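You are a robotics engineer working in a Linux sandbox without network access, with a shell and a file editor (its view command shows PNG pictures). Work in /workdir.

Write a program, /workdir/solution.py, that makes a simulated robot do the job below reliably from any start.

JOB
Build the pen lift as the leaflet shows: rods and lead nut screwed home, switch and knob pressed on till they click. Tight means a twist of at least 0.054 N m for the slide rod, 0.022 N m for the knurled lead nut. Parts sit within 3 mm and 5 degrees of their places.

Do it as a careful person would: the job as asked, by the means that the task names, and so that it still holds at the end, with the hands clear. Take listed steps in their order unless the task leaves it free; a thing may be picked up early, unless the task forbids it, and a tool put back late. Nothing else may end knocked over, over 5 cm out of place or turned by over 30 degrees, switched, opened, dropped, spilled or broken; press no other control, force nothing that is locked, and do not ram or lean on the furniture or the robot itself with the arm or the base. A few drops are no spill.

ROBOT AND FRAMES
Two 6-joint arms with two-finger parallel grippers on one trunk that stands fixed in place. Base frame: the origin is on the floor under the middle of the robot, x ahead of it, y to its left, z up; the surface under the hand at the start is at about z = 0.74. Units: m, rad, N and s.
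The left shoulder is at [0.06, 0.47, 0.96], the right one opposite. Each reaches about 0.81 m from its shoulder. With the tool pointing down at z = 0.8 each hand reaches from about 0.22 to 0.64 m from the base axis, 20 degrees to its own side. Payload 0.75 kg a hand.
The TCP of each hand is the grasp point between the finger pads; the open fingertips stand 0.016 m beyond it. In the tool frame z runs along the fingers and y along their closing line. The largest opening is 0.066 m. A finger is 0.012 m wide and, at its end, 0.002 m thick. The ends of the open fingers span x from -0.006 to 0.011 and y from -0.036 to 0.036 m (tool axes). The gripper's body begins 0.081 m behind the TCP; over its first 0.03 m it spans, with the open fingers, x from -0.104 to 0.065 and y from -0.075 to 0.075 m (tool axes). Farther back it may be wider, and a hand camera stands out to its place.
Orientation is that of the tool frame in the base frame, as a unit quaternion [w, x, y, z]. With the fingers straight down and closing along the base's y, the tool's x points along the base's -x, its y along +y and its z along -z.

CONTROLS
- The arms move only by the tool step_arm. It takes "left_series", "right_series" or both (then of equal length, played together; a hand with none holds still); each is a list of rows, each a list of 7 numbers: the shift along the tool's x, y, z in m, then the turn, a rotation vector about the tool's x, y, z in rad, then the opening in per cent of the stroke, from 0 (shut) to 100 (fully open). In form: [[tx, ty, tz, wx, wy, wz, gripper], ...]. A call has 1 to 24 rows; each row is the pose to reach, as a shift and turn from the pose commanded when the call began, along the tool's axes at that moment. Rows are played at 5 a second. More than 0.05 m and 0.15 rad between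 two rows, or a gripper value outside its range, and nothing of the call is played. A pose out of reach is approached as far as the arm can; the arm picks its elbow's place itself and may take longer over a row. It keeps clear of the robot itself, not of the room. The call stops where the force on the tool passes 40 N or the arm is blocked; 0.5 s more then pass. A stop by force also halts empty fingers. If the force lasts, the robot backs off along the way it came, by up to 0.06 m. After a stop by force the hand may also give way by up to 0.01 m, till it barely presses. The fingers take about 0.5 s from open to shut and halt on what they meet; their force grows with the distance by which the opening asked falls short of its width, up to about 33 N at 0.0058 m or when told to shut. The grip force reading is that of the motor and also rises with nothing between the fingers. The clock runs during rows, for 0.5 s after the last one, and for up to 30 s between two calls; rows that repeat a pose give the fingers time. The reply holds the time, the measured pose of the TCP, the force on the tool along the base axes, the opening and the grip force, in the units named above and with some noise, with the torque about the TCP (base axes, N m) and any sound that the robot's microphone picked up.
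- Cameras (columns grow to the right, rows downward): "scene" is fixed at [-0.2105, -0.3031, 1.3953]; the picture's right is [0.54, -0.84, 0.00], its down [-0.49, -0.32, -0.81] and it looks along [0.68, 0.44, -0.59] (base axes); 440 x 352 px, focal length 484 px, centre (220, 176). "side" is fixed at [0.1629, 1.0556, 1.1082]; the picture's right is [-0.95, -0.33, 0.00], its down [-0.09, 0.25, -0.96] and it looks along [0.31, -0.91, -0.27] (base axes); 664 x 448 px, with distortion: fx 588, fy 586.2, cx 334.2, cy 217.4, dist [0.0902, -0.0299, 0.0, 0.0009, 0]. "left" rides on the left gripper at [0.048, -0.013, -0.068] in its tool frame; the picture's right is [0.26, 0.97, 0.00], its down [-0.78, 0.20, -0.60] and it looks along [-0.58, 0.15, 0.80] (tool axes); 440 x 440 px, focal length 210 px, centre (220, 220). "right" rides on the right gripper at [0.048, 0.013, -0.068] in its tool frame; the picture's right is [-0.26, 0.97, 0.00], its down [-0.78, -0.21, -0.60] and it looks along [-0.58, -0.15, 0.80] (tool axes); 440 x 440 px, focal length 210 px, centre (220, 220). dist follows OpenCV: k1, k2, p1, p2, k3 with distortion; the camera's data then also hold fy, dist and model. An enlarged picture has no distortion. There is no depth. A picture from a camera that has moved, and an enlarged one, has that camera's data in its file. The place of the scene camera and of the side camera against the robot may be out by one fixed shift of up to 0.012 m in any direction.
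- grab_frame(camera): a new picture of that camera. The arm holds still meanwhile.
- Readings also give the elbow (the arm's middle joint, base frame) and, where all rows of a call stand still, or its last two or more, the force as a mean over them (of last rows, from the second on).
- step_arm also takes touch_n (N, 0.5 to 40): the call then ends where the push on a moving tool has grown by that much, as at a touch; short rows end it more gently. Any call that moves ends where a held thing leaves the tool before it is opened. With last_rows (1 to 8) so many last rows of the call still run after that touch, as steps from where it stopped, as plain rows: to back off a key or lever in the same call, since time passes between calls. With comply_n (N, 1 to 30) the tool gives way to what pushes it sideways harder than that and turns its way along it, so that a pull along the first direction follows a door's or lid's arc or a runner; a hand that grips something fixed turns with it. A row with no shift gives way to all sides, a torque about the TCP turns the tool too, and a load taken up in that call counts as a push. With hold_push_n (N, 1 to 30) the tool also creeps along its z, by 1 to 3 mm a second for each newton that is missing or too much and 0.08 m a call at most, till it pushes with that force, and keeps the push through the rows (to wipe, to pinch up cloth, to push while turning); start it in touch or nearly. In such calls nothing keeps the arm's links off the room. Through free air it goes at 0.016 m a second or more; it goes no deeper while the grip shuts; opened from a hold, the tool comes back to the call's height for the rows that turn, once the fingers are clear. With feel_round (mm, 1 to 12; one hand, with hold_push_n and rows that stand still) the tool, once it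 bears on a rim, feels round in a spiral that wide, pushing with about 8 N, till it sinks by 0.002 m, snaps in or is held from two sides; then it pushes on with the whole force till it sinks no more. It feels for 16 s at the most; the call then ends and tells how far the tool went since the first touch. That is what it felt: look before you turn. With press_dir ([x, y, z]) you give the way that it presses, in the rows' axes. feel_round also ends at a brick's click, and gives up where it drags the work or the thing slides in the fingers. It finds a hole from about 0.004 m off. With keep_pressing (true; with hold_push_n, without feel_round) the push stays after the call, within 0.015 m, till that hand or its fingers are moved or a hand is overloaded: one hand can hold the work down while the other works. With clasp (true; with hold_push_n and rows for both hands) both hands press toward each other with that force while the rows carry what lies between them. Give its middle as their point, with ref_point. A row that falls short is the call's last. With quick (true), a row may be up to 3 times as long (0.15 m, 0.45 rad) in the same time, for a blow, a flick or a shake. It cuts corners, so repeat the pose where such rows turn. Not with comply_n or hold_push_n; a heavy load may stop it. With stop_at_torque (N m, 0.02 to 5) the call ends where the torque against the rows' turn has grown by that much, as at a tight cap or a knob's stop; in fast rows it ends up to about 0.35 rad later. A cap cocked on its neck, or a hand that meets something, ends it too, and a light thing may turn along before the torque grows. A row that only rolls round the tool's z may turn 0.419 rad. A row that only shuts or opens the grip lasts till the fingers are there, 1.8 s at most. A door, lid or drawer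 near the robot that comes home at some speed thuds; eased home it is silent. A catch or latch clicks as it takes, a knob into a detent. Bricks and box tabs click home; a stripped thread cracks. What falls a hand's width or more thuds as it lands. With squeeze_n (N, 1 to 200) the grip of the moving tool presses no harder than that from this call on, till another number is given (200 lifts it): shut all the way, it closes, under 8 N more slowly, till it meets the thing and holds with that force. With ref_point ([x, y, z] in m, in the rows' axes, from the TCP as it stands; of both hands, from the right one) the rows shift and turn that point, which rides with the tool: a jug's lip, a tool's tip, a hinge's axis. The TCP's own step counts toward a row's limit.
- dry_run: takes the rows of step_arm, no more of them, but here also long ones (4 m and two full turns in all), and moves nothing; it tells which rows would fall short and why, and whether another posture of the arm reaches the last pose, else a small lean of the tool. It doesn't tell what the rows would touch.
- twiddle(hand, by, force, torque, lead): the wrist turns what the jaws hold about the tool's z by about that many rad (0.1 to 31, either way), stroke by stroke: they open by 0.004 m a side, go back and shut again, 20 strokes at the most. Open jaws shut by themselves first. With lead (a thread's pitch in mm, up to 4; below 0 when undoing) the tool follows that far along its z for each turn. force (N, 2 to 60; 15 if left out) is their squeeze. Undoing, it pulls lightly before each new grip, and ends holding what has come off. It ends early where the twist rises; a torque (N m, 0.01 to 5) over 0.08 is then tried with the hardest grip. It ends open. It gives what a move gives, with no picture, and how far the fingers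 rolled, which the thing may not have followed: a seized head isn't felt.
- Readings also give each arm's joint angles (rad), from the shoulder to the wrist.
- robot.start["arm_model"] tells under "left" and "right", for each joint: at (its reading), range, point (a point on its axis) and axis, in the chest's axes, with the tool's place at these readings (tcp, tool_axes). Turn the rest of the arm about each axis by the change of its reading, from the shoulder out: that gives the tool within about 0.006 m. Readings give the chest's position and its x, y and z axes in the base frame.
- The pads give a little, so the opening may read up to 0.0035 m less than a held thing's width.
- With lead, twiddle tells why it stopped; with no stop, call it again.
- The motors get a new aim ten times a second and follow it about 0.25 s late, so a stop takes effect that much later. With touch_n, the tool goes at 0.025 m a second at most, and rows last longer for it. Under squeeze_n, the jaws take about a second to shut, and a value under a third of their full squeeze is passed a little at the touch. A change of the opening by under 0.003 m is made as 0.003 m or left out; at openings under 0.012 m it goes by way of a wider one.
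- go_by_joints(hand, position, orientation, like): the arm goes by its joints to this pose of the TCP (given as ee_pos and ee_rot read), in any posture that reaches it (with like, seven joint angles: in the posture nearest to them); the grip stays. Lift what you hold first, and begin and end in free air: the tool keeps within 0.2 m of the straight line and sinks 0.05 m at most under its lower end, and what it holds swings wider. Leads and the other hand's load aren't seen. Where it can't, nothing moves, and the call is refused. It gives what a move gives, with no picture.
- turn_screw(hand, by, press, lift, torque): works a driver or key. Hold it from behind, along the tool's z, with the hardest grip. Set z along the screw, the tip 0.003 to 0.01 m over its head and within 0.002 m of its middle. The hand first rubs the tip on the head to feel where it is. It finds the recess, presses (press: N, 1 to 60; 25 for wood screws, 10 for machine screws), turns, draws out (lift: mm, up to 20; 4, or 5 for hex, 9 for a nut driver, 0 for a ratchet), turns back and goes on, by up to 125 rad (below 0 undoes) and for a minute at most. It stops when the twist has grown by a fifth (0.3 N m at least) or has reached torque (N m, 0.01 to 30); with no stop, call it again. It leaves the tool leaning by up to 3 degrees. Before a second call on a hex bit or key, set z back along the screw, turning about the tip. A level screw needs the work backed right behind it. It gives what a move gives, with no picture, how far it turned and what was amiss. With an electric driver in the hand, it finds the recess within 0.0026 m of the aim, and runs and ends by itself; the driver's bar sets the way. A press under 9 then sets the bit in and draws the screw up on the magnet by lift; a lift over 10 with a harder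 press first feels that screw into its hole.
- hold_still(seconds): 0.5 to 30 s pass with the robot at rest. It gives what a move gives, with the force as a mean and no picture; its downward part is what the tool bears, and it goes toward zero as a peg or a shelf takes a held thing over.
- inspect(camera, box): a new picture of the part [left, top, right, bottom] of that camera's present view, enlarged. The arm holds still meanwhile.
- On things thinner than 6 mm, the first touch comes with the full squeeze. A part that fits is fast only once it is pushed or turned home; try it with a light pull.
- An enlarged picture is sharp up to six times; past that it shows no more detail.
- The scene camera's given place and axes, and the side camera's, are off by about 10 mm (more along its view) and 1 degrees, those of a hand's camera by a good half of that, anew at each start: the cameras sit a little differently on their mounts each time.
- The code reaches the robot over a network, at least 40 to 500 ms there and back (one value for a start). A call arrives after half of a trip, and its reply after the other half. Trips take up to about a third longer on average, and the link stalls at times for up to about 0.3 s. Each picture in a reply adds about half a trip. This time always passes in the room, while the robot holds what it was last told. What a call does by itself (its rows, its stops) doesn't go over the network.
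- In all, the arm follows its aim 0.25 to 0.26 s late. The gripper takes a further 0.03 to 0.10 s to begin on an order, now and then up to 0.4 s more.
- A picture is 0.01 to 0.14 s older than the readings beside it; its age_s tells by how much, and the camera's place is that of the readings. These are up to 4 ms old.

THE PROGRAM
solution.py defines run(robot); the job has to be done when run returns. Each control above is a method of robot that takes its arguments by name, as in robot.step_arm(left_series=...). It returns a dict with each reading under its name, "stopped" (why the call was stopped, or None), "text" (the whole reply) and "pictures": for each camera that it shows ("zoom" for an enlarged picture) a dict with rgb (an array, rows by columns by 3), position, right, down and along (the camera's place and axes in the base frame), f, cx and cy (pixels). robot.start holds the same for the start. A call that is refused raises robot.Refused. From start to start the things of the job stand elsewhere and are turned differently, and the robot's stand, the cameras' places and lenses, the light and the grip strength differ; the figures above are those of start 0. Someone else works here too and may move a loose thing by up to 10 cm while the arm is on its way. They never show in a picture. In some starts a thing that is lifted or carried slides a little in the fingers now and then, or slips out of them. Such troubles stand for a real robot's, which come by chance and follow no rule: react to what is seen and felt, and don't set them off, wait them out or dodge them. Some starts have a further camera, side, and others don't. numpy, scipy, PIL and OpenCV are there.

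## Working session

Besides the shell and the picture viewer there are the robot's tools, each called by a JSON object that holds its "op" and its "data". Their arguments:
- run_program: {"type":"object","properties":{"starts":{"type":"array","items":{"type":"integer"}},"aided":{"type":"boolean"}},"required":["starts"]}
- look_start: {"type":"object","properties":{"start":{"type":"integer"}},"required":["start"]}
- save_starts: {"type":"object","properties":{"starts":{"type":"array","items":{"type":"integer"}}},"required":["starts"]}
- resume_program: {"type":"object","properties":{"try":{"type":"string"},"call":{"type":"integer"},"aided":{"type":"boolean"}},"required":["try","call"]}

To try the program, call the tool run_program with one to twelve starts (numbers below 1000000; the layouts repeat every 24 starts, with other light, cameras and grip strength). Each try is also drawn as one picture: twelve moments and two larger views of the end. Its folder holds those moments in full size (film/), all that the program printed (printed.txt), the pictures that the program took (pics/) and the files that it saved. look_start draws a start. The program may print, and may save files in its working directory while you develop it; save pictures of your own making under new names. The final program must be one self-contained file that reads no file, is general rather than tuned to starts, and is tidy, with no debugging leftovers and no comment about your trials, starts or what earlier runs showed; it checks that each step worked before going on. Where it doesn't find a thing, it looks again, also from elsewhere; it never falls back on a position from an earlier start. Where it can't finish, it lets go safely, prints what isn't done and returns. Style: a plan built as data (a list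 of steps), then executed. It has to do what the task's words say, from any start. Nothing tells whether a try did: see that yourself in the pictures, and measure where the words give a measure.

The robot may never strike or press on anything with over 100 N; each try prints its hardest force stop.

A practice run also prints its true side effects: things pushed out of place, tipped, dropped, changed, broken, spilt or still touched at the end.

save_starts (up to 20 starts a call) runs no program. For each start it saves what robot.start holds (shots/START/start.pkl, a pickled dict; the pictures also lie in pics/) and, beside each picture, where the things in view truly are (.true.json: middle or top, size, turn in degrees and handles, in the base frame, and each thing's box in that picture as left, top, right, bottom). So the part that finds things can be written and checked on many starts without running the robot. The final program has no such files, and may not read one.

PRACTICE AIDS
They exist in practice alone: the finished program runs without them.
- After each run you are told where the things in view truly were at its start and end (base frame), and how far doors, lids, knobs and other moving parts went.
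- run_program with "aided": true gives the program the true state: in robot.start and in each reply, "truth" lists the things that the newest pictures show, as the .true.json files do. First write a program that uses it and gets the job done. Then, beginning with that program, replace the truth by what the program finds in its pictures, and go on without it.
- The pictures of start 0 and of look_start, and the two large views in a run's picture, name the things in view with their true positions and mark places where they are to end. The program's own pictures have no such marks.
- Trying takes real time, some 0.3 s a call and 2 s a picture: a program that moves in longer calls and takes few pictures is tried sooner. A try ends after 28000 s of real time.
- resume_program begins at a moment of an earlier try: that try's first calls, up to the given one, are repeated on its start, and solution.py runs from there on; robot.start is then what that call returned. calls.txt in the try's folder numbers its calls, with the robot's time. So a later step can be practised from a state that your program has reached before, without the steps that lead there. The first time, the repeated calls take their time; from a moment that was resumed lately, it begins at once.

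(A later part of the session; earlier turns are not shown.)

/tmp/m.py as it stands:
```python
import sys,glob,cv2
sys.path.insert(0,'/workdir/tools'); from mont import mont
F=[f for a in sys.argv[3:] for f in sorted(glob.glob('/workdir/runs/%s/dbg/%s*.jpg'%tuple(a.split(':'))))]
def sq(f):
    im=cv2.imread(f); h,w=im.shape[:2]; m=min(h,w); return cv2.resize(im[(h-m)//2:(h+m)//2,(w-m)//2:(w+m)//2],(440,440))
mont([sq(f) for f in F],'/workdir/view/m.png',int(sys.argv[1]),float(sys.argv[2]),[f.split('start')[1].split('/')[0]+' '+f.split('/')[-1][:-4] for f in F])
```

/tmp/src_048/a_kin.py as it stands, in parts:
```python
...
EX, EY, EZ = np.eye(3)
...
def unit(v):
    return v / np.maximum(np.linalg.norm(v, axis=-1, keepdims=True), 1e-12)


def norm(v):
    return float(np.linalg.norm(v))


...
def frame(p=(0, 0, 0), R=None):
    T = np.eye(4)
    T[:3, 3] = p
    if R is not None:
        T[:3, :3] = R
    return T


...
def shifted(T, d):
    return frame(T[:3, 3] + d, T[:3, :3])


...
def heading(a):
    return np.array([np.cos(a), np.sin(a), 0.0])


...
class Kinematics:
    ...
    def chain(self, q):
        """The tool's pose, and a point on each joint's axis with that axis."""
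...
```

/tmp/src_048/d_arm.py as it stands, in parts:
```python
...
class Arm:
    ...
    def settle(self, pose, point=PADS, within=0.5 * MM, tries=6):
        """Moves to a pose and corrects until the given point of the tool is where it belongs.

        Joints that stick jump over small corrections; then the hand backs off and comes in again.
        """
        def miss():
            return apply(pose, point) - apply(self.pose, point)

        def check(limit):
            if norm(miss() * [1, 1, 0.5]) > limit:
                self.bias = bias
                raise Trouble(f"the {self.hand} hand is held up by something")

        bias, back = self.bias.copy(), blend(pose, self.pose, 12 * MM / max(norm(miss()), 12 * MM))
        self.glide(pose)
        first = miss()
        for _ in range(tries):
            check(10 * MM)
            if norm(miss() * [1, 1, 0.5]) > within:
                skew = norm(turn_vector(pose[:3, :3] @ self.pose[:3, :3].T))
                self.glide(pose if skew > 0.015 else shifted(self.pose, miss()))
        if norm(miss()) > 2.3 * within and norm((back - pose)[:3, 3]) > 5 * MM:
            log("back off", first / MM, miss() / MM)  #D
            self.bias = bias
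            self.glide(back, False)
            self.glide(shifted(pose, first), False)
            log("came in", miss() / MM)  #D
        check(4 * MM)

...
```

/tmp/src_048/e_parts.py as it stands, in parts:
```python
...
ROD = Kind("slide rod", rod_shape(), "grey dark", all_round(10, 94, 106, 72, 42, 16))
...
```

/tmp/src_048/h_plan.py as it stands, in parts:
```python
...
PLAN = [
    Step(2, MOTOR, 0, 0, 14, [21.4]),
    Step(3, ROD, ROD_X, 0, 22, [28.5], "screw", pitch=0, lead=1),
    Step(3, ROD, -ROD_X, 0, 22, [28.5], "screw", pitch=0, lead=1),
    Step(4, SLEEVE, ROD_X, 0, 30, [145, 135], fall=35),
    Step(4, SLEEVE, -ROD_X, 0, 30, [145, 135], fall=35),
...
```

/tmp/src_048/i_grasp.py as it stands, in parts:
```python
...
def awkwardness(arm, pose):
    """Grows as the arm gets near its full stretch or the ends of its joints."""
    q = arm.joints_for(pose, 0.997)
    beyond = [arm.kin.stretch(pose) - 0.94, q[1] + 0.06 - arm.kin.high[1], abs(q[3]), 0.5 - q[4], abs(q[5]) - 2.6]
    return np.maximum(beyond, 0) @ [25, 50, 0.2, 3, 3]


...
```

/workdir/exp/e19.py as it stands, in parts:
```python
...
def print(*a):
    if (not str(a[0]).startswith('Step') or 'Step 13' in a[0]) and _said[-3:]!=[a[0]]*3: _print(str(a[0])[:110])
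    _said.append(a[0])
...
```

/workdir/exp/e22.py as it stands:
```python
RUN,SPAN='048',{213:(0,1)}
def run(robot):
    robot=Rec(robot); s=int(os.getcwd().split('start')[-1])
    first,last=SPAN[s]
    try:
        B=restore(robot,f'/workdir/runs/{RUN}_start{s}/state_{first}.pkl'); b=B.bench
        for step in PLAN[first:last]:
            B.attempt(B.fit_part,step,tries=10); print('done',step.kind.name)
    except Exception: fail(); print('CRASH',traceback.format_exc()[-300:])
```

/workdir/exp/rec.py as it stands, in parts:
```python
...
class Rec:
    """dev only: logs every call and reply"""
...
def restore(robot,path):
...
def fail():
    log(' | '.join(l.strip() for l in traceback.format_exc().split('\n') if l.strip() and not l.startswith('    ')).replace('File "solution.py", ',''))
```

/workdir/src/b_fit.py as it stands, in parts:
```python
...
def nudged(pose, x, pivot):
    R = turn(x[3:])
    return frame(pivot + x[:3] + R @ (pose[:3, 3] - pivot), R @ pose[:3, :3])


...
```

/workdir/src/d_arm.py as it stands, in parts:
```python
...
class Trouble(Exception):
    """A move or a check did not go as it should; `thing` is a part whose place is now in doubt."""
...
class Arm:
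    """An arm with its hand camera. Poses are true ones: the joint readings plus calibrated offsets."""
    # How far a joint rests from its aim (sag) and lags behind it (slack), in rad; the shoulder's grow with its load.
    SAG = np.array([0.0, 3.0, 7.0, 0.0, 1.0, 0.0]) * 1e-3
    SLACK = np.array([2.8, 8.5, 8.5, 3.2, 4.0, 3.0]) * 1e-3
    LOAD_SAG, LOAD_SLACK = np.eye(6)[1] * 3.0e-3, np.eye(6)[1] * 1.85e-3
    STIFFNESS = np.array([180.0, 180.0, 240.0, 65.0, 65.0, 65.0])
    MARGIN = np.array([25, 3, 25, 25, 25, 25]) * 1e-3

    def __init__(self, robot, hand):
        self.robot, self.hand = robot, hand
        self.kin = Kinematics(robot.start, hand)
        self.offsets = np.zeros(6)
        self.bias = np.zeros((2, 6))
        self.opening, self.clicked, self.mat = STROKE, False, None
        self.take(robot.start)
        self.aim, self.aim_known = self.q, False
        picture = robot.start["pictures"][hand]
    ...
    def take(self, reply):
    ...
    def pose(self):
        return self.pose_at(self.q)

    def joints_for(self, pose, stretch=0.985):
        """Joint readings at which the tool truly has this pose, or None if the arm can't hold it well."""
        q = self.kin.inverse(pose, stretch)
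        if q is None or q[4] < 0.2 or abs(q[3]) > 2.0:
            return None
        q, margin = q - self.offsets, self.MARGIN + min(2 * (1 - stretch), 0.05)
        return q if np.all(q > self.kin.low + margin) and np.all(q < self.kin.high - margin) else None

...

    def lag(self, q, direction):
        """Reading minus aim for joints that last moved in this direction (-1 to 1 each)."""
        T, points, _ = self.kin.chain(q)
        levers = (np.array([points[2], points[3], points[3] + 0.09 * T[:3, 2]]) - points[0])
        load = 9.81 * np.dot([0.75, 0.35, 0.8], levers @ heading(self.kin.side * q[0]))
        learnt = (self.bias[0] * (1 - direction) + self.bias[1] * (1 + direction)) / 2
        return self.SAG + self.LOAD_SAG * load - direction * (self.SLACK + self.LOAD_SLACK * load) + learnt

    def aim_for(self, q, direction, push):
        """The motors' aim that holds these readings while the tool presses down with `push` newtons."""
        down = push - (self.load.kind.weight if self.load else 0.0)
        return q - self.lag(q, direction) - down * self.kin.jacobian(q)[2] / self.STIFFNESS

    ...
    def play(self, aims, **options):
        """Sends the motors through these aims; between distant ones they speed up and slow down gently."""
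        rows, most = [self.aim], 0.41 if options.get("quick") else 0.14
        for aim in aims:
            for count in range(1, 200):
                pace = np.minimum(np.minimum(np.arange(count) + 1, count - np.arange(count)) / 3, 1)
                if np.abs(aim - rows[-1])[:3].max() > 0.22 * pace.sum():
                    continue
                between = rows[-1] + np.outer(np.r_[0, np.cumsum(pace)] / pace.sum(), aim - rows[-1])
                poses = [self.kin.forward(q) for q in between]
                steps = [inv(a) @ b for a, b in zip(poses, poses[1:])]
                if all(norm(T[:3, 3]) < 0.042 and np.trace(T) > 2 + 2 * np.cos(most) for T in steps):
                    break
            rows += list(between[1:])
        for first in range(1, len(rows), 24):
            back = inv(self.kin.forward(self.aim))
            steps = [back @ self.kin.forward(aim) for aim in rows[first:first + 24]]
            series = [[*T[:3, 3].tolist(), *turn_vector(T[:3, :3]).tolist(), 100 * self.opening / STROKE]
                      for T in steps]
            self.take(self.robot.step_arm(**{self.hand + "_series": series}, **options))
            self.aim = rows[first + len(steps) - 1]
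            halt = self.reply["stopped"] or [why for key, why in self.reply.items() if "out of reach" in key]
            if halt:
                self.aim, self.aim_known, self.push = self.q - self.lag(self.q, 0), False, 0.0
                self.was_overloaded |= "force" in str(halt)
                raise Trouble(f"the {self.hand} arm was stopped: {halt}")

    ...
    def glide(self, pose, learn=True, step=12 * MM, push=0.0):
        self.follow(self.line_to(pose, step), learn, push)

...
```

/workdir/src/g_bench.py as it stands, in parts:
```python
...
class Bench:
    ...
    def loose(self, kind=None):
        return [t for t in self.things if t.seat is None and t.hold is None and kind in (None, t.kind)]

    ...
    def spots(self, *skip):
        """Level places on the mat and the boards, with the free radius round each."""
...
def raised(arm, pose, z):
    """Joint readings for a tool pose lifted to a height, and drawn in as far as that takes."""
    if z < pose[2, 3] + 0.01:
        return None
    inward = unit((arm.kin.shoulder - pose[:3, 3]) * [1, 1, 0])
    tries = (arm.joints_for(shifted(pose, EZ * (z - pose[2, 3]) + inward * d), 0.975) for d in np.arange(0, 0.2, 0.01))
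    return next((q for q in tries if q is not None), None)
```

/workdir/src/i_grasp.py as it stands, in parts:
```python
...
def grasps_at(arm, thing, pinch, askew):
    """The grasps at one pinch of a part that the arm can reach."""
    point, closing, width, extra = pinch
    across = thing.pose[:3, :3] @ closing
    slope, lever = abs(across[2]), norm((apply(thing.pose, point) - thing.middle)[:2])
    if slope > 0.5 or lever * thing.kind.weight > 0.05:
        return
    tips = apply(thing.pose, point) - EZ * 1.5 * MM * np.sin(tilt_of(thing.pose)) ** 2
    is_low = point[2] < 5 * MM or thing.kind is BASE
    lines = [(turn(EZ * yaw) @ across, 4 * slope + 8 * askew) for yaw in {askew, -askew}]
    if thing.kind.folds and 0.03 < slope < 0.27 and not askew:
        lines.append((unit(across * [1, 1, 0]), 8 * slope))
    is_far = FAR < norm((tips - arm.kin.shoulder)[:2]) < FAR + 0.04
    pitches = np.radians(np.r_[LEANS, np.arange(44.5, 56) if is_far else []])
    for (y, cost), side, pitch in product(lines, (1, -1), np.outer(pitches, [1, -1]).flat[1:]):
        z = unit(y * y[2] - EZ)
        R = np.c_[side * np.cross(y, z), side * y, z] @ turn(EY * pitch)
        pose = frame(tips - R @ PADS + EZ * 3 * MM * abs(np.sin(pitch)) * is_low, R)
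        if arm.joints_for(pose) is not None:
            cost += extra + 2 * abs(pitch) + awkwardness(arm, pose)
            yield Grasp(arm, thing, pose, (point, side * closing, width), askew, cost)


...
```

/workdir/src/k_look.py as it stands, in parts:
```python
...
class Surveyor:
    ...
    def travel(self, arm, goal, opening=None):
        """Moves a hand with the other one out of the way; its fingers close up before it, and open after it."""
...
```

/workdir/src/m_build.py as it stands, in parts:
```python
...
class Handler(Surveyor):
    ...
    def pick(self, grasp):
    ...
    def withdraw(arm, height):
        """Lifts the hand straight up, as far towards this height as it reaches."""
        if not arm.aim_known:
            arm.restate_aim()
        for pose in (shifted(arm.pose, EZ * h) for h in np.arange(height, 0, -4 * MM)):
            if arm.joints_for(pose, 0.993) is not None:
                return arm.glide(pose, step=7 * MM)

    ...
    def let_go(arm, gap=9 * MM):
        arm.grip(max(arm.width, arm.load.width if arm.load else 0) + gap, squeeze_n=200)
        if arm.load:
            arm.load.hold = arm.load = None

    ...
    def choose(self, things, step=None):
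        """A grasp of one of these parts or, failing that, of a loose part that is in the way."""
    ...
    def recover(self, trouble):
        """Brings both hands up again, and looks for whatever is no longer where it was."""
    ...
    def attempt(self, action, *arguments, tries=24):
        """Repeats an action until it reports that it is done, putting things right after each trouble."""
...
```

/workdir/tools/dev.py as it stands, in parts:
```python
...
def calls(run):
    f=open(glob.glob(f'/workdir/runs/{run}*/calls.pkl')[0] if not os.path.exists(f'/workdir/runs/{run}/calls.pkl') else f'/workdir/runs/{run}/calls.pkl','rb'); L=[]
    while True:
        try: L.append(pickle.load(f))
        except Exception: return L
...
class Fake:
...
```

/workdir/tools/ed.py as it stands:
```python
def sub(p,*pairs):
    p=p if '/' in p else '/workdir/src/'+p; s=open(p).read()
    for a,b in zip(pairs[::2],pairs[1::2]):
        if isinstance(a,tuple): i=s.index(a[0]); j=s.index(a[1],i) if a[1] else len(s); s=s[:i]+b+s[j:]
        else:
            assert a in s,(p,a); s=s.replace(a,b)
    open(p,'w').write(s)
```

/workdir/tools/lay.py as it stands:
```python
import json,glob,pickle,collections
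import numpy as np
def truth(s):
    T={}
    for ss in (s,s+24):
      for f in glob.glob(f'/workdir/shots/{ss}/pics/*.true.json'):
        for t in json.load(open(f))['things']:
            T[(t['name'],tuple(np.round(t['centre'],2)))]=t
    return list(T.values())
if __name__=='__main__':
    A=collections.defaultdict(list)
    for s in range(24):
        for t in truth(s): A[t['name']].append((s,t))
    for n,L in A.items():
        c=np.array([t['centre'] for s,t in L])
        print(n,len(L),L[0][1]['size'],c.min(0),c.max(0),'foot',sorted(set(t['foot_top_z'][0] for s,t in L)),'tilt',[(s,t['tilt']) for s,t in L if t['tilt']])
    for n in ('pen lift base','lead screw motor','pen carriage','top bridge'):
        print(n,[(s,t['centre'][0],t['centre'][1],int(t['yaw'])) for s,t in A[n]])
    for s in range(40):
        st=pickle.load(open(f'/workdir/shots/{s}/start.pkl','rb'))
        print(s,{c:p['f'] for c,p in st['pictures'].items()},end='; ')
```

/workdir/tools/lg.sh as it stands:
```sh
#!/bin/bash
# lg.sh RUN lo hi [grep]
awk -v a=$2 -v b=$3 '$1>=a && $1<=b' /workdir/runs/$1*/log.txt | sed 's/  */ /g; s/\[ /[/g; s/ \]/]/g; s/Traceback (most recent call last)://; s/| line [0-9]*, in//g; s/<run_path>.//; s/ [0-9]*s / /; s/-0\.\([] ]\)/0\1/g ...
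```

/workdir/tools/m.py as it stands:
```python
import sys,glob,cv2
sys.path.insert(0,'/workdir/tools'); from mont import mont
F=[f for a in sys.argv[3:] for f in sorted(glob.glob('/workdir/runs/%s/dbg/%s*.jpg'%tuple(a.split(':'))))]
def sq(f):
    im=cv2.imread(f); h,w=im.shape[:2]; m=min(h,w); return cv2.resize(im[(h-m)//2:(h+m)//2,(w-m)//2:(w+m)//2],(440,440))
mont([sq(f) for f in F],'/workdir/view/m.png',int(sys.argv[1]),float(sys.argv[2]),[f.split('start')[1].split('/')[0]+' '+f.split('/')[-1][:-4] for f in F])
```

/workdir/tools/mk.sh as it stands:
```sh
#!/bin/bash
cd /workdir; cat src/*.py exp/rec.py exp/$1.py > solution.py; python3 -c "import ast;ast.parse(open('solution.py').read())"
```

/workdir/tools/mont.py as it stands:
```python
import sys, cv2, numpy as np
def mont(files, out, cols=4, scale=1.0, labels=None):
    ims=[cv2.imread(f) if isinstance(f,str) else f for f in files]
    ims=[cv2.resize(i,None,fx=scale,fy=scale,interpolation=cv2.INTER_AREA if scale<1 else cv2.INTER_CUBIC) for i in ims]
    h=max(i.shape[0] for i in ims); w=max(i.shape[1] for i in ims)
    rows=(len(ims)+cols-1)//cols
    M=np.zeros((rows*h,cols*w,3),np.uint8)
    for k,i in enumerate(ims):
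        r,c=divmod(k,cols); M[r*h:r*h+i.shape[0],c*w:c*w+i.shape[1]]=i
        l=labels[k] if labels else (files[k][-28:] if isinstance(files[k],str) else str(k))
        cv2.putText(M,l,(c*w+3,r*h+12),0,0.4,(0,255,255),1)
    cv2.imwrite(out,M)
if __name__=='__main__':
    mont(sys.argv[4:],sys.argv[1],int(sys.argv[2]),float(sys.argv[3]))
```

```bash
cd /workdir && cp /tmp/src_048/g_bench.py /tmp/src_048/k_look.py /tmp/src_048/d_arm.py src/ && sed -i 's/self.glide(shifted(pose, first), False)/self.glide(shifted(pose, first \/ 2), False)/' src/d_arm.py && cat > /tmp/f.py <<'E'
import sys; sys.path.insert(0,'tools')
from ed import sub
sub('src/d_arm.py',('    def lag(self, q','        learnt = '),'''    def strain(self, q, weight=0.0):
        """The moment (N m) that the arm's own weight, and this one in its hand, put on the shoulder."""
        T, points, _ = self.kin.chain(q)
        levers = np.array([points[2], points[3], points[3] + 0.09 * T[:3, 2], T[:3, 3]]) - points[0]
        return np.dot([7.36, 3.43, 7.85, weight], levers @ heading(self.kin.side * q[0]))

    def lag(self, q, direction):
        """Reading minus aim for joints that last moved in this direction (-1 to 1 each)."""
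        load = self.strain(q)
''','''    MARGIN = np.array([25, 3, 25, 25, 25, 25]) * 1e-3
''','''    MARGIN = np.array([25, 3, 25, 25, 25, 25]) * 1e-3
    MOST_STRAIN = 10.25
''')
sub('src/i_grasp.py','''        if arm.joints_for(pose) is not None:
            cost += extra + 2 * abs(pitch) + awkwardness(arm, pose)
''','''        q = arm.joints_for(pose)
        spare = 0 if q is None else arm.MOST_STRAIN - arm.strain(q, thing.kind.weight)
        if spare > 0:
            cost += extra + 2 * abs(pitch) + awkwardness(arm, pose) + 12 * max(0.3 - spare, 0)
''')
E
python3 /tmp/f.py; diff -r /tmp/src_048 src | grep '^[<>]' | cut -c1-130 | head -70; sed -n 216,322p src/i_grasp.py; sed -i "1s/.*/RUN,SPAN='048',{213:(0,1)}/" exp/e22.py; tools/mk.sh e22
```

```text
>     @property
>     def evidence(self):
>         return self.count * (self.support - 0.25)
> 
<     return pose, sum(fit.count * (fit.support - 0.25) for fit in fits)
>     return pose, sum(fit.evidence for fit in fits)
>     MOST_STRAIN = 10.25
>     def strain(self, q, weight=0.0):
>         """The moment (N m) that the arm's own weight, and this one in its hand, put on the shoulder."""
>         T, points, _ = self.kin.chain(q)
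>         levers = np.array([points[2], points[3], points[3] + 0.09 * T[:3, 2], T[:3, 3]]) - points[0]
>         return np.dot([7.36, 3.43, 7.85, weight], levers @ heading(self.kin.side * q[0]))
> 
<         T, points, _ = self.kin.chain(q)
<         levers = (np.array([points[2], points[3], points[3] + 0.09 * T[:3, 2]]) - points[0])
<         load = 9.81 * np.dot([0.75, 0.35, 0.8], levers @ heading(self.kin.side * q[0]))
>         load = self.strain(q)
<             self.glide(shifted(pose, first), False)
>             self.glide(shifted(pose, first / 2), False)
<         if arm.joints_for(pose) is not None:
<             cost += extra + 2 * abs(pitch) + awkwardness(arm, pose)
>         q = arm.joints_for(pose)
>         spare = 0 if q is None else arm.MOST_STRAIN - arm.strain(q, thing.kind.weight)
>         if spare > 0:
>             cost += extra + 2 * abs(pitch) + awkwardness(arm, pose) + 12 * max(0.3 - spare, 0)
> def ridges(view, pose):
>     """How clearly a view shows the ridges of a thread, 1 mm apart, on the lower end of a slide rod."""
>     side = unit(np.cross(EZ, apply(inv(pose), view.pose[:3, 3])))
>     grid = np.arange(-12, 44)[:, None, None] * EZ + np.arange(-16, 17)[:, None] * side
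>     uv = view.project(apply(pose, grid * MM / 4))
>     shade = np.log(view.sample(uv, view.rgb).mean(-1) + 20)
>     ripple = np.clip(5 * (2 * shade[2:-2] - shade[:-4] - shade[4:]), -1, 1) * view.shows(uv[2:-2])
>     return max(np.mean(ripple[8:] * ripple[:-8]) - 0.012, 0)
> 
> 
>                + 10 * sum(ridges(view, guess) for view in views if tilt_of(pose) > 0.2)
>     log("ridges", *[ridges(view, guess) for guess in (pose, end_for_end(ROD, pose)) for view in views])  #D
<                   if best_fit([view], kind.shape, [pose], doubt, screens=screens).support > fit.support + 0.1]
<         if kind is ROD and is_reversed([view], fit.pose, screens):
<             others = [end_for_end(kind, fit.pose)]
>                   if best_fit([view], kind.shape, [pose], doubt, screens=screens).evidence > fit.evidence + 17]
>         if kind is ROD:
>             ends = [arm.look(apply(fit.pose, EZ * z), 16 * MM) for z in (0, kind.height) if tilt_of(fit.pose) > 0.2]
>             others = [end_for_end(kind, fit.pose)] if is_reversed([view] + ends, fit.pose, screens) else []
        for index in np.flatnonzero(within):
            pose = shifted(turns[index] @ rest, place)
            if thing.kind is MOTOR and not bench.is_ground(apply(pose, skin)):
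                continue
            low = pose @ inv(hold)
            top = shifted(low, EZ * HOVER)
            if arm.joints_for(top) is None or best and cost + awkwardness(arm, top) > best[0]:
                continue
            room = bench.room(arm, [shifted(low, EZ * 7 * MM), top], width + 10 * MM, thing)
            clear = thing.kind.name in HOLDERS or bench.gaps(balls_at(pose, skin), thing).min() > 4.5 * MM
            if room is not None and room > 4 * MM and clear:
                total = cost + awkwardness(arm, top) + tightness(room)
                if (best is None or total < best[0]) and (not thorough or is_handy(bench, [fitter, arm], thing, pose)):
                    best = total, pose
    return best and (best[0] + RELAY * (3 - 2 * rest[2, 2]), best[1])


def working_place(bench, arm):
    """The nearest pose, along a free way, at which the arm can work straight down on all of the base."""
    start, skin = bench.base.pose, BASE.shape.skins[0]
    skin = skin[(np.abs(skin[:, :2]) > [0.08, 0.05]).any(1) & (skin[:, 2] < 0.008)]
    wrists = np.array([[ROD_X, ROD_Y, 150], [-ROD_X, ROD_Y, 150], [0, ROD_Y, 205]]) * MM + EZ * arm.kin.hand
    front = table_grid(bench.CELL, 0)[np.argmax(bench.bare.mean(1) > 0.2), 0, 0]

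    def stretch(pose):
        return np.linalg.norm(apply(pose, wrists) - arm.kin.shoulder, axis=1).max() / (arm.kin.upper + arm.kin.fore)

    def cost(pose):
        return 10 * max(stretch(pose) - 0.95, 0) + norm((pose - start)[:3, 3]) + 0.1 * abs(yaw_of(inv(start) @ pose))

    def gap(pose):
        points = apply(pose, skin)
        clear = bench.gaps(balls_at(pose, skin), *bench.things, table=False).min()
        return min(clear, points[:, 0].min() - front - 0.02)

    if stretch(start) < 0.972:
        return start
    poses = [shifted(start @ frame(R=turn(EZ * yaw)), [x, y, 0]) for x in np.arange(0, -0.2, -0.01)
             for y in np.arange(-2, 6) * 0.01 for yaw in (0, -0.1, 0.1)]
    needed = min(8 * MM, gap(start) - MM)
    free = (pose for pose in sorted(poses, key=cost) if all(gap(blend(start, pose, s)) > needed for s in (1, 0.5)))
    return next(free, start)


def way_out(bench, arms, thing):
    """An arm, and two tool poses between which its shut fingertips drag a part out of a tight spot. Or None.

    A bar that stands on its edge is dragged crosswise, which lays it flat.
    """
    skin = balls_at(shifted(thing.pose, EZ * 3 * MM), thing.kind.shape.skin)
    above = np.vstack([balls_at(frame(EZ * z), skin[::5]) for z in (0.01, 0.05, 0.09, 0.13)])
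    points = np.unique([pinch[0] for pinch in thing.kind.pinches], axis=0)
    inward = min((arm.kin.shoulder - thing.middle for arm in arms), key=norm) * [1, 1, 0]
    tops = [next(p for p in point + np.outer(np.arange(200) * MM, EZ) if thing.distance(p) > 0)
            for point in apply(thing.pose, [thing.kind.middle, *points])]
    leans = [0, 0.35, 0.7, 0.95]
    if norm(inward) > FAR:
        tops, leans = tops + [tops[0] + unit(inward) * 5 * MM], np.arange(0.7, 1, 0.03)

    def gaps(balls, azimuth, length):
        return bench.gaps(balls_at(frame(heading(azimuth) * length), balls), thing, far=0.1, table=False)

    def merit(azimuth):
        reach = norm((thing.middle + heading(azimuth) * DRAG - arms[0].kin.shoulder)[:2])
        over = -heading(azimuth) @ thing.pose[:3, 2] * (thing.kind.is_bar and abs(thing.pose[2, 2]) < 0.87)
        return gaps(above, azimuth, DRAG).mean() - max(reach - 0.6, 0) + abs(over) + 0.2 * over

    needed = min(gaps(skin, 0, 0).min() - MM, 0)
    for azimuth in sorted(np.arange(24) * np.pi / 12, key=merit, reverse=True)[:18]:
        if min(gaps(skin, azimuth, DRAG * s).min() for s in (0.25, 0.5, 1)) < needed:
            continue
        for lean, top, side, roll, arm in product(leans, tops, (0, -0.8, 0.8), range(8), arms):
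            R = turn(heading(azimuth + side + np.pi / 2) * lean) @ tool_axes(azimuth + side + roll * np.pi / 4)
            start = frame(top - R @ PADS, R)
            end = shifted(start, heading(azimuth) * DRAG)
            way = [shifted(blend(start, end, s), EZ * z) for s in (0, 0.5, 1) for z in (0, 7 * MM)]
            if all((bench.room(arm, [pose], 0, thing) or 0) > 3 * MM for pose in way + [shifted(end, EZ * HOVER)]):
                return arm, start, end
    return None


def best_grasp(bench, arms, things, step=None, *skip):
    """The grasp that brings one of these parts nearest to being fitted; without a step, to being set aside."""
    best, least = None, np.inf
    grasps = [grasp for thing in things for arm in arms for grasp in grasps_of(arm, thing)]

    def is_direct(grasp):
        return step is not None and grasp.arm is arms[0] and lean_of(grasp.held) < step.pitch + np.radians(2)

    def at_least(grasp):
        return grasp.cost + RELAY * (0 if is_direct(grasp) else 1 if lean_of(grasp.held) < np.radians(60) else 3)

    ways = {}
    for grasp in sorted(grasps, key=at_least):
        if at_least(grasp) > least - 0.2:
            break
        alike = grasp.held[:3, 2:] if grasp.thing.kind.folds == 0 else grasp.held[:3]
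        key = grasp.arm, grasp.thing, (np.round(alike, 2) + 0.0).tobytes()
        if grasp.cost + ways.get(key, 0) > least - 0.2 or not grasp.is_free(bench, *skip):
            continue
        if key not in ways:
            way = (is_direct(grasp) and way_in(bench, grasp.arm, step, grasp.held, grasp.width)
                   or way_down(bench, grasp.arm, grasp.thing, grasp.held, grasp.width, arms[0]))
            ways[key] = way[0] if way else np.inf
        if grasp.cost + ways[key] < least:
            best, least = grasp, grasp.cost + ways[key]
    return best
```

{"op": "resume_program", "data": {"try": "048_start213", "call": 155}}

```text
start 213: the program ran to its end; ended at 390 s after 54 calls; force stops 1, the hardest at 40 N; side effects: none; picture: runs/053_start213/film.png
truly, at the start (base frame, m): pen lift base middle [0.47, 0.018, 0.755], turned -80.0 degrees; lead screw motor middle [0.586, 0.03, 0.817], turned 19.0 degrees; pen carriage middle [0.359, 0.243, 0.759], turned -92.0 degrees; stop sleeve middle [0.703, 0.298, 0.757], turned -103.0 degrees; linear bearing middle [0.593, 0.143, 0.754], turned 103.0 degrees; rubber bumper middle [0.603, -0.119, 0.745], turned -29.0 degrees; stop sleeve middle [0.431, 0.273, 0.766], turned -92.0 degrees; linear bearing middle [0.7, -0.273, 0.754], turned -163.0 degrees; rubber bumper middle [0.47, -0.2, 0.754], turned -90.0 degrees; top bridge middle [0.42, -0.37, 0.752], turned -85.0 degrees; red-sealed bearing middle [0.47, -0.256, 0.758], turned -90.0 degrees; plotter pen middle [0.431, 0.186, 0.803], turned -92.0 degrees; copper pen weight middle [0.585, -0.228, 0.747], turned -108.0 degrees; slide rod middle [0.498, 0.251, 0.81], turned -92.0 degrees; slide rod middle [0.495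, 0.186, 0.81], turned -92.0 degrees; knurled lead nut middle [0.614, -0.376, 0.748], turned 129.0 degrees
truly, at the end (base frame, m): pen lift base middle [0.36, 0.05, 0.755], turned -79.0 degrees; lead screw motor middle [0.369, 0.052, 0.831], turned -79.0 degrees; pen carriage middle [0.359, 0.243, 0.759], turned -92.0 degrees; stop sleeve middle [0.703, 0.298, 0.757], turned -103.0 degrees; linear bearing middle [0.593, 0.143, 0.754], turned 103.0 degrees; rubber bumper middle [0.603, -0.119, 0.745], turned -29.0 degrees; stop sleeve middle [0.431, 0.273, 0.766], turned -92.0 degrees; linear bearing middle [0.7, -0.273, 0.754], turned -163.0 degrees; rubber bumper middle [0.47, -0.2, 0.754], turned -90.0 degrees; top bridge middle [0.42, -0.37, 0.752], turned -85.0 degrees; red-sealed bearing middle [0.47, -0.256, 0.758], turned -90.0 degrees; plotter pen middle [0.431, 0.186, 0.803], turned -92.0 degrees; copper pen weight middle [0.585, -0.228, 0.747], turned -108.0 degrees; slide rod middle [0.498, 0.251, 0.81], turned -92.0 degrees; slide rod middle [0.495, 0.186, 0.81], turned -92.0 degrees; knurled lead nut middle [0.614, -0.376, 0.748], turned 129.0 degrees
Trying again: the left arm was stopped: stopped in row 9 (left hand): the force on the tool passed its limit at 40 N (the readings are from after the stop); the commanded pose is now the measured one.
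done motor
```

```bash
cd /workdir && W=150 tools/lg.sh 053 0 30; cat > /tmp/a.py <<'E'
exec(open('/workdir/tools/dev.py').read())
A=Arm(Fake(calls('048_start213')[0][3]),'left')
L=calls('053_start213')
for i in range(5,22):
    n,t,kw,r=L[i]
    if 'left_ee_pos' not in r: continue
    A.take(r); W=np.r_[r['left_ft_force'],r['left_torque']]
    print(i,n[:4],len(kw.get('left_series',[])),A.reading[:3,3]*1000,'q',A.q[:5],'F',W[:3],'%.2f'%A.strain(A.q,2), (r['stopped'] or '')[8:17])
    if r['stopped']: print(np.array(kw['left_series'])[:12,:3].T*1000)
E
python3 /tmp/a.py
```

```text
0 == pick motor left cost 1.72 lean 43.00 tilt 0.00
4 hover motor sup 0.70 n 319 [-0.7 0.3 -0.1] [-0.4 -0.2 -0.1]
9 gripped [0.3 -0.6 -0.1] 7.30 33.20
11 held motor sup 0.68 n 156 [1.2 0.2 -0.8] [0.2 -0.5 0.2]
11 put down 3.41 [460 420 739.4]
12 ** step_arm {'stopped': 'stopped in row 9 (left hand): the force on the tool passed its limit at 40 N (the readings are from after the stop); the c
12   attempt  fit_part  put_down  travel  move  follow  play | Trouble: the left arm was stopped: stopped in row 9 (left hand): the force on the tool 
14 put down 3.41 [460 420 739.4]
17 held motor sup 0.67 n 167 [0.3 0 -0.3] [-0.4 4 -0.3]
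20 == pick motor left cost 0.01 lean 0.00 tilt 0.00
24 hover motor sup 0.62 n 403 [-1 0.1 -1.2] [-0.2 0 0.2]
29 gripped [-0.6 0 -1] 7.30 33.10
5 step 4 [577.8  42.7 906.6] q [ 0.74  0.77  1.07 -0.32  0.61] F [ 0.4 -0.8  4.5] 9.76 
6 step 4 [575.8  41.9 905.2] q [ 0.75  0.77  1.08 -0.33  0.61] F [ 18.3 -16.7  -2.1] 9.74 
7 step 10 [576.3  44.1 829.6] q [ 0.74  0.87  1.14 -0.44  0.44] F [-0.6 -0.4  5.3] 9.85 
8 step 4 [577.2  45.  829.4] q [ 0.74  0.87  1.14 -0.44  0.44] F [-12.4  10.5   2.8] 9.85 
9 step 3 [577.5  45.  829.4] q [ 0.74  0.88  1.14 -0.42  0.45] F [-13.9  13.4   2.6] 9.86 
10 step 9 [577.4  44.1 860.5] q [ 0.74  0.83  1.11 -0.36  0.52] F [  4.1  -3.4 -11.9] 9.82 
12 step 24 [577.4  38.5 955.4] q [ 0.74  0.79  0.82 -0.21  0.89] F [ 7.  -5.7  1.1] 9.91 in row 9 
[[  -4.64    4.59   22.4    47.4    70.29   90.99  103.53  109.41   97.69   94.61   88.31   78.51]
 [   0.36    0.8     1.83    3.77    6.13    8.85   10.82   11.83   10.99    4.9    -7.16  -24.86]
 [   3.83   -2.96  -17.32  -40.76  -66.31  -93.83 -113.21 -123.18 -108.36 -108.73 -109.79 -112.22]]
14 go_b 0 [576.7  39.5 953.7] q [ 0.74  0.79  0.83 -0.21  0.9 ] F [-8.2  7.4 -6.3] 9.90 
15 step 24 [449.4 345.7 993.4] q [ 0.34  0.41  1.26 -0.06  1.8 ] F [19.5 -7.3 -2.6] 7.21 
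16 step 20 [473.5 412.1 849.3] q [ 0.15  0.89  1.04 -0.02  1.95] F [-16.3   1.9   0. ] 8.58 
18 step 8 [472.8 414.3 830.9] q [ 0.14  0.87  1.12 -0.    1.83] F [11.2 -2.9 -7.1] 8.47 
19 step 3 [473.5 414.3 832.4] q [ 0.13  0.86  1.12 -0.    1.83] F [20.3 -4.1 -5.1] 8.47 
20 step 16 [475.  416.3 921.2] q [ 0.13  0.74  1.03 -0.01  2.02] F [-2.7  1.1 -6.9] 8.32 
21 step 24 [458.7 420.5 981.7] q [0.09 0.17 1.62 0.07 1.35] F [15.8 -1.5  2.1] 6.13 
```

```bash
cd /workdir && cat > /tmp/f.py <<'E'
import sys; sys.path.insert(0,'tools')
from ed import sub
sub('src/d_arm.py','''            rows += list(between[1:])
''','''            for q in between[1:]:
                is_strained = self.strain(q, self.weight) > self.MOST_STRAIN - 0.8
                rows += list(np.linspace(rows[-1], q, 4 if is_strained else 2)[1:])
''','''    def joints_for(self''','''    @property
    def weight(self):
        return self.load.kind.weight if self.load else 0.0

    def joints_for(self''','''        down = push - (self.load.kind.weight if self.load else 0.0)
        return q - self.lag(q, direction) - down * self''','''        return q - self.lag(q, direction) - (push - self.weight) * self''',
'''between distant ones they speed up and slow down gently."""''','''they speed up and slow down gently, and go slowly under strain."""''')
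sub('src/g_bench.py',('    inward = unit((arm.kin.shoulder - pose','    return next((q for q in tries'),'''    top, inward = shifted(pose, EZ * (z - pose[2, 3])), unit((arm.kin.shoulder - pose[:3, 3]) * [1, 1, 0])
    stretch = 0.975 if arm.weight < 1 else 0.93
    tries = (arm.joints_for(shifted(top, inward * d), stretch) for d in np.arange(0, 0.2, 0.01))
''')
E
python3 /tmp/f.py; tools/mk.sh e22
```

```text
(no output)
```

{"op": "resume_program", "data": {"try": "048_start213", "call": 155}}

```text
start 213: the program ran to its end; ended at 387 s after 48 calls; force stops 0; side effects: none; picture: runs/054_start213/film.png
truly, at the start (base frame, m): pen lift base middle [0.47, 0.018, 0.755], turned -80.0 degrees; lead screw motor middle [0.586, 0.03, 0.817], turned 19.0 degrees; pen carriage middle [0.359, 0.243, 0.759], turned -92.0 degrees; stop sleeve middle [0.703, 0.298, 0.757], turned -103.0 degrees; linear bearing middle [0.593, 0.143, 0.754], turned 103.0 degrees; rubber bumper middle [0.603, -0.119, 0.745], turned -29.0 degrees; stop sleeve middle [0.431, 0.273, 0.766], turned -92.0 degrees; linear bearing middle [0.7, -0.273, 0.754], turned -163.0 degrees; rubber bumper middle [0.47, -0.2, 0.754], turned -90.0 degrees; top bridge middle [0.42, -0.37, 0.752], turned -85.0 degrees; red-sealed bearing middle [0.47, -0.256, 0.758], turned -90.0 degrees; plotter pen middle [0.431, 0.186, 0.803], turned -92.0 degrees; copper pen weight middle [0.585, -0.228, 0.747], turned -108.0 degrees; slide rod middle [0.498, 0.251, 0.81], turned -92.0 degrees; slide rod middle [0.495, 0.186, 0.81], turned -92.0 degrees; knurled lead nut middle [0.614, -0.376, 0.748], turned 129.0 degrees
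truly, at the end (base frame, m): pen lift base middle [0.36, 0.05, 0.755], turned -79.0 degrees; lead screw motor middle [0.369, 0.052, 0.831], turned -79.0 degrees; pen carriage middle [0.359, 0.243, 0.759], turned -92.0 degrees; stop sleeve middle [0.703, 0.298, 0.757], turned -103.0 degrees; linear bearing middle [0.593, 0.143, 0.754], turned 103.0 degrees; rubber bumper middle [0.603, -0.119, 0.745], turned -29.0 degrees; stop sleeve middle [0.431, 0.273, 0.766], turned -92.0 degrees; linear bearing middle [0.7, -0.273, 0.754], turned -163.0 degrees; rubber bumper middle [0.47, -0.2, 0.754], turned -90.0 degrees; top bridge middle [0.42, -0.37, 0.752], turned -85.0 degrees; red-sealed bearing middle [0.47, -0.256, 0.758], turned -90.0 degrees; plotter pen middle [0.431, 0.186, 0.803], turned -92.0 degrees; copper pen weight middle [0.585, -0.228, 0.747], turned -108.0 degrees; slide rod middle [0.498, 0.251, 0.81], turned -92.0 degrees; slide rod middle [0.495, 0.186, 0.81], turned -92.0 degrees; knurled lead nut middle [0.614, -0.376, 0.748], turned 129.0 degrees
done motor
```

```bash
cd /workdir && sed -i "1s/.*/RUN,SPAN='048',{213:(2,3)}/; s/; b=B.bench$/; b=B.bench; B.left.aim_known=False/" exp/e22.py; tools/mk.sh e22
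```

```text
(no output)
```

{"op": "resume_program", "data": {"try": "048_start213", "call": 464}}

```text
start 213: the program ran to its end; ended at 1070 s after 97 calls; force stops 6, the hardest at 40 N; side effects: none; picture: runs/055_start213/film.png
truly, at the start (base frame, m): pen lift base middle [0.47, 0.018, 0.755], turned -80.0 degrees; lead screw motor middle [0.586, 0.03, 0.817], turned 19.0 degrees; pen carriage middle [0.359, 0.243, 0.759], turned -92.0 degrees; stop sleeve middle [0.703, 0.298, 0.757], turned -103.0 degrees; linear bearing middle [0.593, 0.143, 0.754], turned 103.0 degrees; rubber bumper middle [0.603, -0.119, 0.745], turned -29.0 degrees; stop sleeve middle [0.431, 0.273, 0.766], turned -92.0 degrees; linear bearing middle [0.7, -0.273, 0.754], turned -163.0 degrees; rubber bumper middle [0.47, -0.2, 0.754], turned -90.0 degrees; top bridge middle [0.42, -0.37, 0.752], turned -85.0 degrees; red-sealed bearing middle [0.47, -0.256, 0.758], turned -90.0 degrees; plotter pen middle [0.431, 0.186, 0.803], turned -92.0 degrees; copper pen weight middle [0.585, -0.228, 0.747], turned -108.0 degrees; slide rod middle [0.498, 0.251, 0.81], turned -92.0 degrees; slide rod middle [0.495, 0.186, 0.81], turned -92.0 degrees; knurled lead nut middle [0.614, -0.376, 0.748], turned 129.0 degrees
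truly, at the end (base frame, m): pen lift base middle [0.356, 0.051, 0.755], turned -80.0 degrees; lead screw motor middle [0.366, 0.053, 0.831], turned -80.0 degrees; pen carriage middle [0.359, 0.243, 0.759], turned -92.0 degrees; stop sleeve middle [0.703, 0.298, 0.757], turned -103.0 degrees; linear bearing middle [0.593, 0.143, 0.754], turned 103.0 degrees; rubber bumper middle [0.603, -0.119, 0.745], turned -29.0 degrees; stop sleeve middle [0.43, 0.273, 0.766], turned -92.0 degrees; linear bearing middle [0.7, -0.273, 0.754], turned -163.0 degrees; rubber bumper middle [0.47, -0.2, 0.754], turned -90.0 degrees; top bridge middle [0.42, -0.37, 0.752], turned -85.0 degrees; red-sealed bearing middle [0.47, -0.256, 0.758], turned -90.0 degrees; plotter pen middle [0.431, 0.186, 0.803], turned -92.0 degrees; copper pen weight middle [0.585, -0.228, 0.747], turned -108.0 degrees; slide rod middle [0.375, 0.001, 0.824], turned 75.0 degrees; slide rod middle [0.356, 0.104, 0.824], turned 61.0 degrees; knurled lead nut middle [0.614, -0.376, 0.748], turned 129.0 degrees
Trying again: the thread of the slide rod has not caught.
done slide rod
```

```bash
cd /workdir && W=150 tools/lg.sh 055 0 300 | grep -v -E "turned|drift|front" | head -60
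```

```text
0 == pick slide rod left cost 0.01 lean 0.00 tilt 0.00
5 hover slide rod sup 0.37 n 142 [-0.5 -5.3 -0.7] [9.6 -0.2 0]
5 ridges 0 0
5 ends 0.17 0.18
8 gripped [-0.5 -0.3 0] 8.70 33.30
10 held slide rod sup 0.42 n 162 [-2.9 0 -1.8] [-0.3 2.3 0]
13 held slide rod sup 0.46 n 154 [-0.5 0 -7.4] [-0.4 -2.1 0]
14 mouth slide rod sup 0.67 n 52 [-0.7 -0.2 0] [0 0 0]
16 over entry [0.3 -0.4 0.4]
17 entered 6.50 [-0.8 1 -3.8]
19 pulled 0.82 -1.00 7.04
20   attempt  fit_part  drive_home  screw | Trouble: the thread of the slide rod has not caught
25 held slide rod sup 0.53 n 119 [0.1 -0.1 -5.5] [0.4 0.9 0.1]
26 mouth slide rod sup 0.70 n 52 [-0.7 -0.2 0] [0 0 0]
30 over entry [-0.2 0.2 -1]
31 entered 6.50 [-1.6 1.5 -4.8]
33 pulled 0.82 -0.35 0.19
97 placed slide rod sup 0.81 n 169 [-0.1 0.1 0] [0.1 -0.1 0]
```

```bash
cd /workdir && python3 tools/m.py 4 0.8 055_start213:0005 055_start213:0010 055_start213:0013 055_start213:0097
```

```text
(no output)
```

View /workdir/view/m.png

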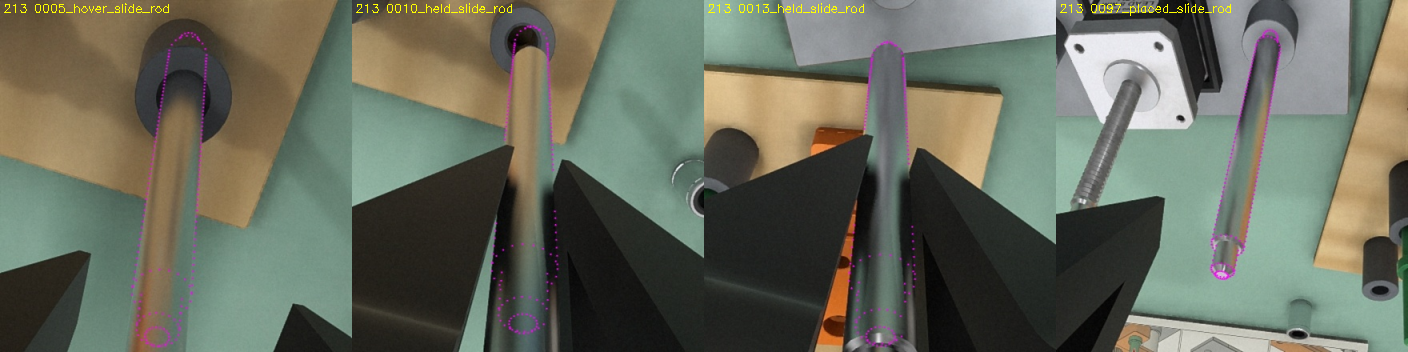

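```bash
cd /workdir; grep -H "SAVED 1 " runs/048_*/log.txt | cut -c1-70; cat > exp/e24.py <<'E'
def run(robot):
    robot=Rec(robot); s=int(os.getcwd().split('start')[-1])
    try:
        B=restore(robot,f'/workdir/runs/048_start{s}/state_1.pkl'); b=B.bench
        arm=B.pick(B.choose(b.loose(ROD),PLAN[1])); t=arm.load
        sp=b.spots(t); sp=sp[np.abs(np.linalg.norm(sp[:,:2]-arm.kin.shoulder[:2],axis=1)-.44)<.05]; p=sp[sp[:,3].argmax(),:3]
        goal=arm.pose.copy(); goal=shifted(goal,p+EZ*.004-(goal@t.hold)[:3,3]); goal=nudged(goal,np.r_[0,0,0,goal[:3,1]*.3],p)
        B.travel(arm,shifted(goal,EZ*.03)); arm.glide(goal); B.let_go(arm); B.withdraw(arm,.06); t.pose=frame(p); b.fallen=[p]; b.emptied=[]
        B.recover(Trouble('laid down',t))
        B.attempt(B.fit_part,PLAN[1],tries=12); print('done')
    except Exception: fail(); print('CRASH',traceback.format_exc()[-300:])
E
tools/mk.sh e24
```

```text
runs/048_start212/log.txt:149 311s SAVED 1 at call 149 cpu 116 mem 318
runs/048_start213/log.txt:233 409s SAVED 1 at call 233 cpu 118 mem 324
runs/048_start214/log.txt:148 250s SAVED 1 at call 148 cpu 120 mem 319
runs/048_start215/log.txt:151 271s SAVED 1 at call 151 cpu 118 mem 318
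runs/048_start216/log.txt:174 319s SAVED 1 at call 174 cpu 122 mem 319
runs/048_start217/log.txt:153 347s SAVED 1 at call 153 cpu 117 mem 324
runs/048_start218/log.txt:168 391s SAVED 1 at call 168 cpu 116 mem 318
runs/048_start219/log.txt:157 279s SAVED 1 at call 157 cpu 117 mem 324
runs/048_start220/log.txt:152 295s SAVED 1 at call 152 cpu 116 mem 325
runs/048_start221/log.txt:266 528s SAVED 1 at call 266 cpu 165 mem 320
runs/048_start222/log.txt:238 461s SAVED 1 at call 238 cpu 129 mem 325
runs/048_start223/log.txt:194 423s SAVED 1 at call 194 cpu 120 mem 324
```

{"op": "resume_program", "data": {"try": "048_start215", "call": 151}}

```text
start 215: the program ran to its end; ended at 488 s after 108 calls; force stops 0; side effects: none; picture: runs/056_start215/film.png
truly, at the start (base frame, m): pen lift base middle [0.461, 0.27, 0.755], turned -100.0 degrees; lead screw motor middle [0.598, 0.627, 0.817], turned -80.0 degrees; pen carriage middle [0.351, 0.524, 0.759], turned 90.0 degrees; stop sleeve middle [0.524, 0.419, 0.766], turned -31.0 degrees; linear bearing middle [0.487, -0.108, 0.754], turned -18.0 degrees; rubber bumper middle [0.591, 0.418, 0.745], turned 114.0 degrees; stop sleeve middle [0.437, 0.538, 0.766], turned -89.0 degrees; linear bearing middle [0.505, 0.109, 0.763], turned -35.0 degrees; rubber bumper middle [0.47, 0.05, 0.754], turned -90.0 degrees; top bridge middle [0.38, -0.137, 0.751], turned 100.0 degrees; red-sealed bearing middle [0.47, -0.006, 0.758], turned -90.0 degrees; plotter pen middle [0.442, 0.451, 0.803], turned -89.0 degrees; copper pen weight middle [0.548, 0.125, 0.756], turned 122.0 degrees; slide rod middle [0.505, 0.519, 0.81], turned -89.0 degrees; slide rod middle [0.506, 0.454, 0.81], turned -89.0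 degrees; knurled lead nut middle [0.269, 0.232, 0.748], turned 163.0 degrees
truly, at the end (base frame, m): pen lift base middle [0.46, 0.269, 0.755], turned -101.0 degrees; lead screw motor middle [0.47, 0.268, 0.831], turned -101.0 degrees; pen carriage middle [0.351, 0.524, 0.759], turned 90.0 degrees; stop sleeve middle [0.524, 0.419, 0.766], turned -31.0 degrees; linear bearing middle [0.487, -0.108, 0.754], turned -18.0 degrees; rubber bumper middle [0.591, 0.418, 0.745], turned 114.0 degrees; stop sleeve middle [0.437, 0.538, 0.766], turned -89.0 degrees; linear bearing middle [0.505, 0.109, 0.763], turned -35.0 degrees; rubber bumper middle [0.47, 0.05, 0.754], turned -90.0 degrees; top bridge middle [0.38, -0.137, 0.751], turned 100.0 degrees; red-sealed bearing middle [0.47, -0.006, 0.758], turned -90.0 degrees; plotter pen middle [0.442, 0.451, 0.803], turned -89.0 degrees; copper pen weight middle [0.548, 0.125, 0.756], turned 122.0 degrees; slide rod middle [0.46, 0.217, 0.824], turned 102.0 degrees; slide rod middle [0.412, 0.645, 0.752], turned -24.0 degrees; knurled lead nut middle [0.269, 0.232, 0.748], turned 163.0 degrees
done
```

```bash
cd /workdir; W=150 tools/lg.sh 056 0 400 | grep -v -E "turned|drift|front" | head -70
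```

```text
0 == pick slide rod left cost 0.02 lean 0.00 tilt 0.00
3 hover slide rod sup 0.89 n 141 [0.3 1.4 0.5] [0.1 0.2 0]
3 ridges 0 0
3 ends 0.84 0.58
9 gripped [0.4 0.2 0] 8.60 33.10
11 held slide rod sup 0.55 n 159 [-0.6 0 4.9] [-0.8 -0.8 0]
24 ridges 0 0.03 0 0
24 ends 2.99 2.16
24 found slide rod 0.96;
29 ridges 0 0.01 0 0
29 ends 3.01 2.08
29 found slide rod 0.95;
29 == pick slide rod left cost 0.02 lean 0.00 tilt 0.00
31 hover slide rod sup 0.87 n 141 [0.3 0.9 0] [0.2 0.3 0]
31 ridges 0 0
31 ends 0.85 0.60
34 gripped [-0.4 0.1 -0.8] 8.60 33.10
36 held slide rod sup 0.84 n 165 [-0.8 0 0] [0.4 -0.2 0]
39 held slide rod sup 0.73 n 163 [0 0 0] [-0.2 0 0]
40 mouth slide rod sup 0.53 n 52 [-1 0.3 0] [0 0 0]
43 over entry [0.2 0.5 0.3]
44 entered 6.50 [1.6 -1.3 1.6]
46 pulled 0.84 7.05 0.17
108 placed slide rod sup 0.84 n 169 [-0.7 -0.5 0.2] [0.1 -0.2 0]
```

```bash
cd /workdir && sed -i "s/B.attempt(B.fit_part,PLAN\[1\],tries=12); print('done')/b.things=[x for x in b.things if x.kind is not ROD or tilt_of(x.pose)>.5 or setattr(x,'kind',PEN) is None]; B.attempt(B.fit_part,PLAN[1],tries=14); print('done')/" exp/e24.py && tail -4 exp/e24.py && tools/mk.sh e24
```

```text
        B.travel(arm,shifted(goal,EZ*.03)); arm.glide(goal); B.let_go(arm); B.withdraw(arm,.06); t.pose=frame(p); b.fallen=[p]; b.emptied=[]
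        B.recover(Trouble('laid down',t))
        b.things=[x for x in b.things if x.kind is not ROD or tilt_of(x.pose)>.5 or setattr(x,'kind',PEN) is None]; B.attempt(B.fit_part,PLAN[1],tries=14); print('done')
    except Exception: fail(); print('CRASH',traceback.format_exc()[-300:])
```

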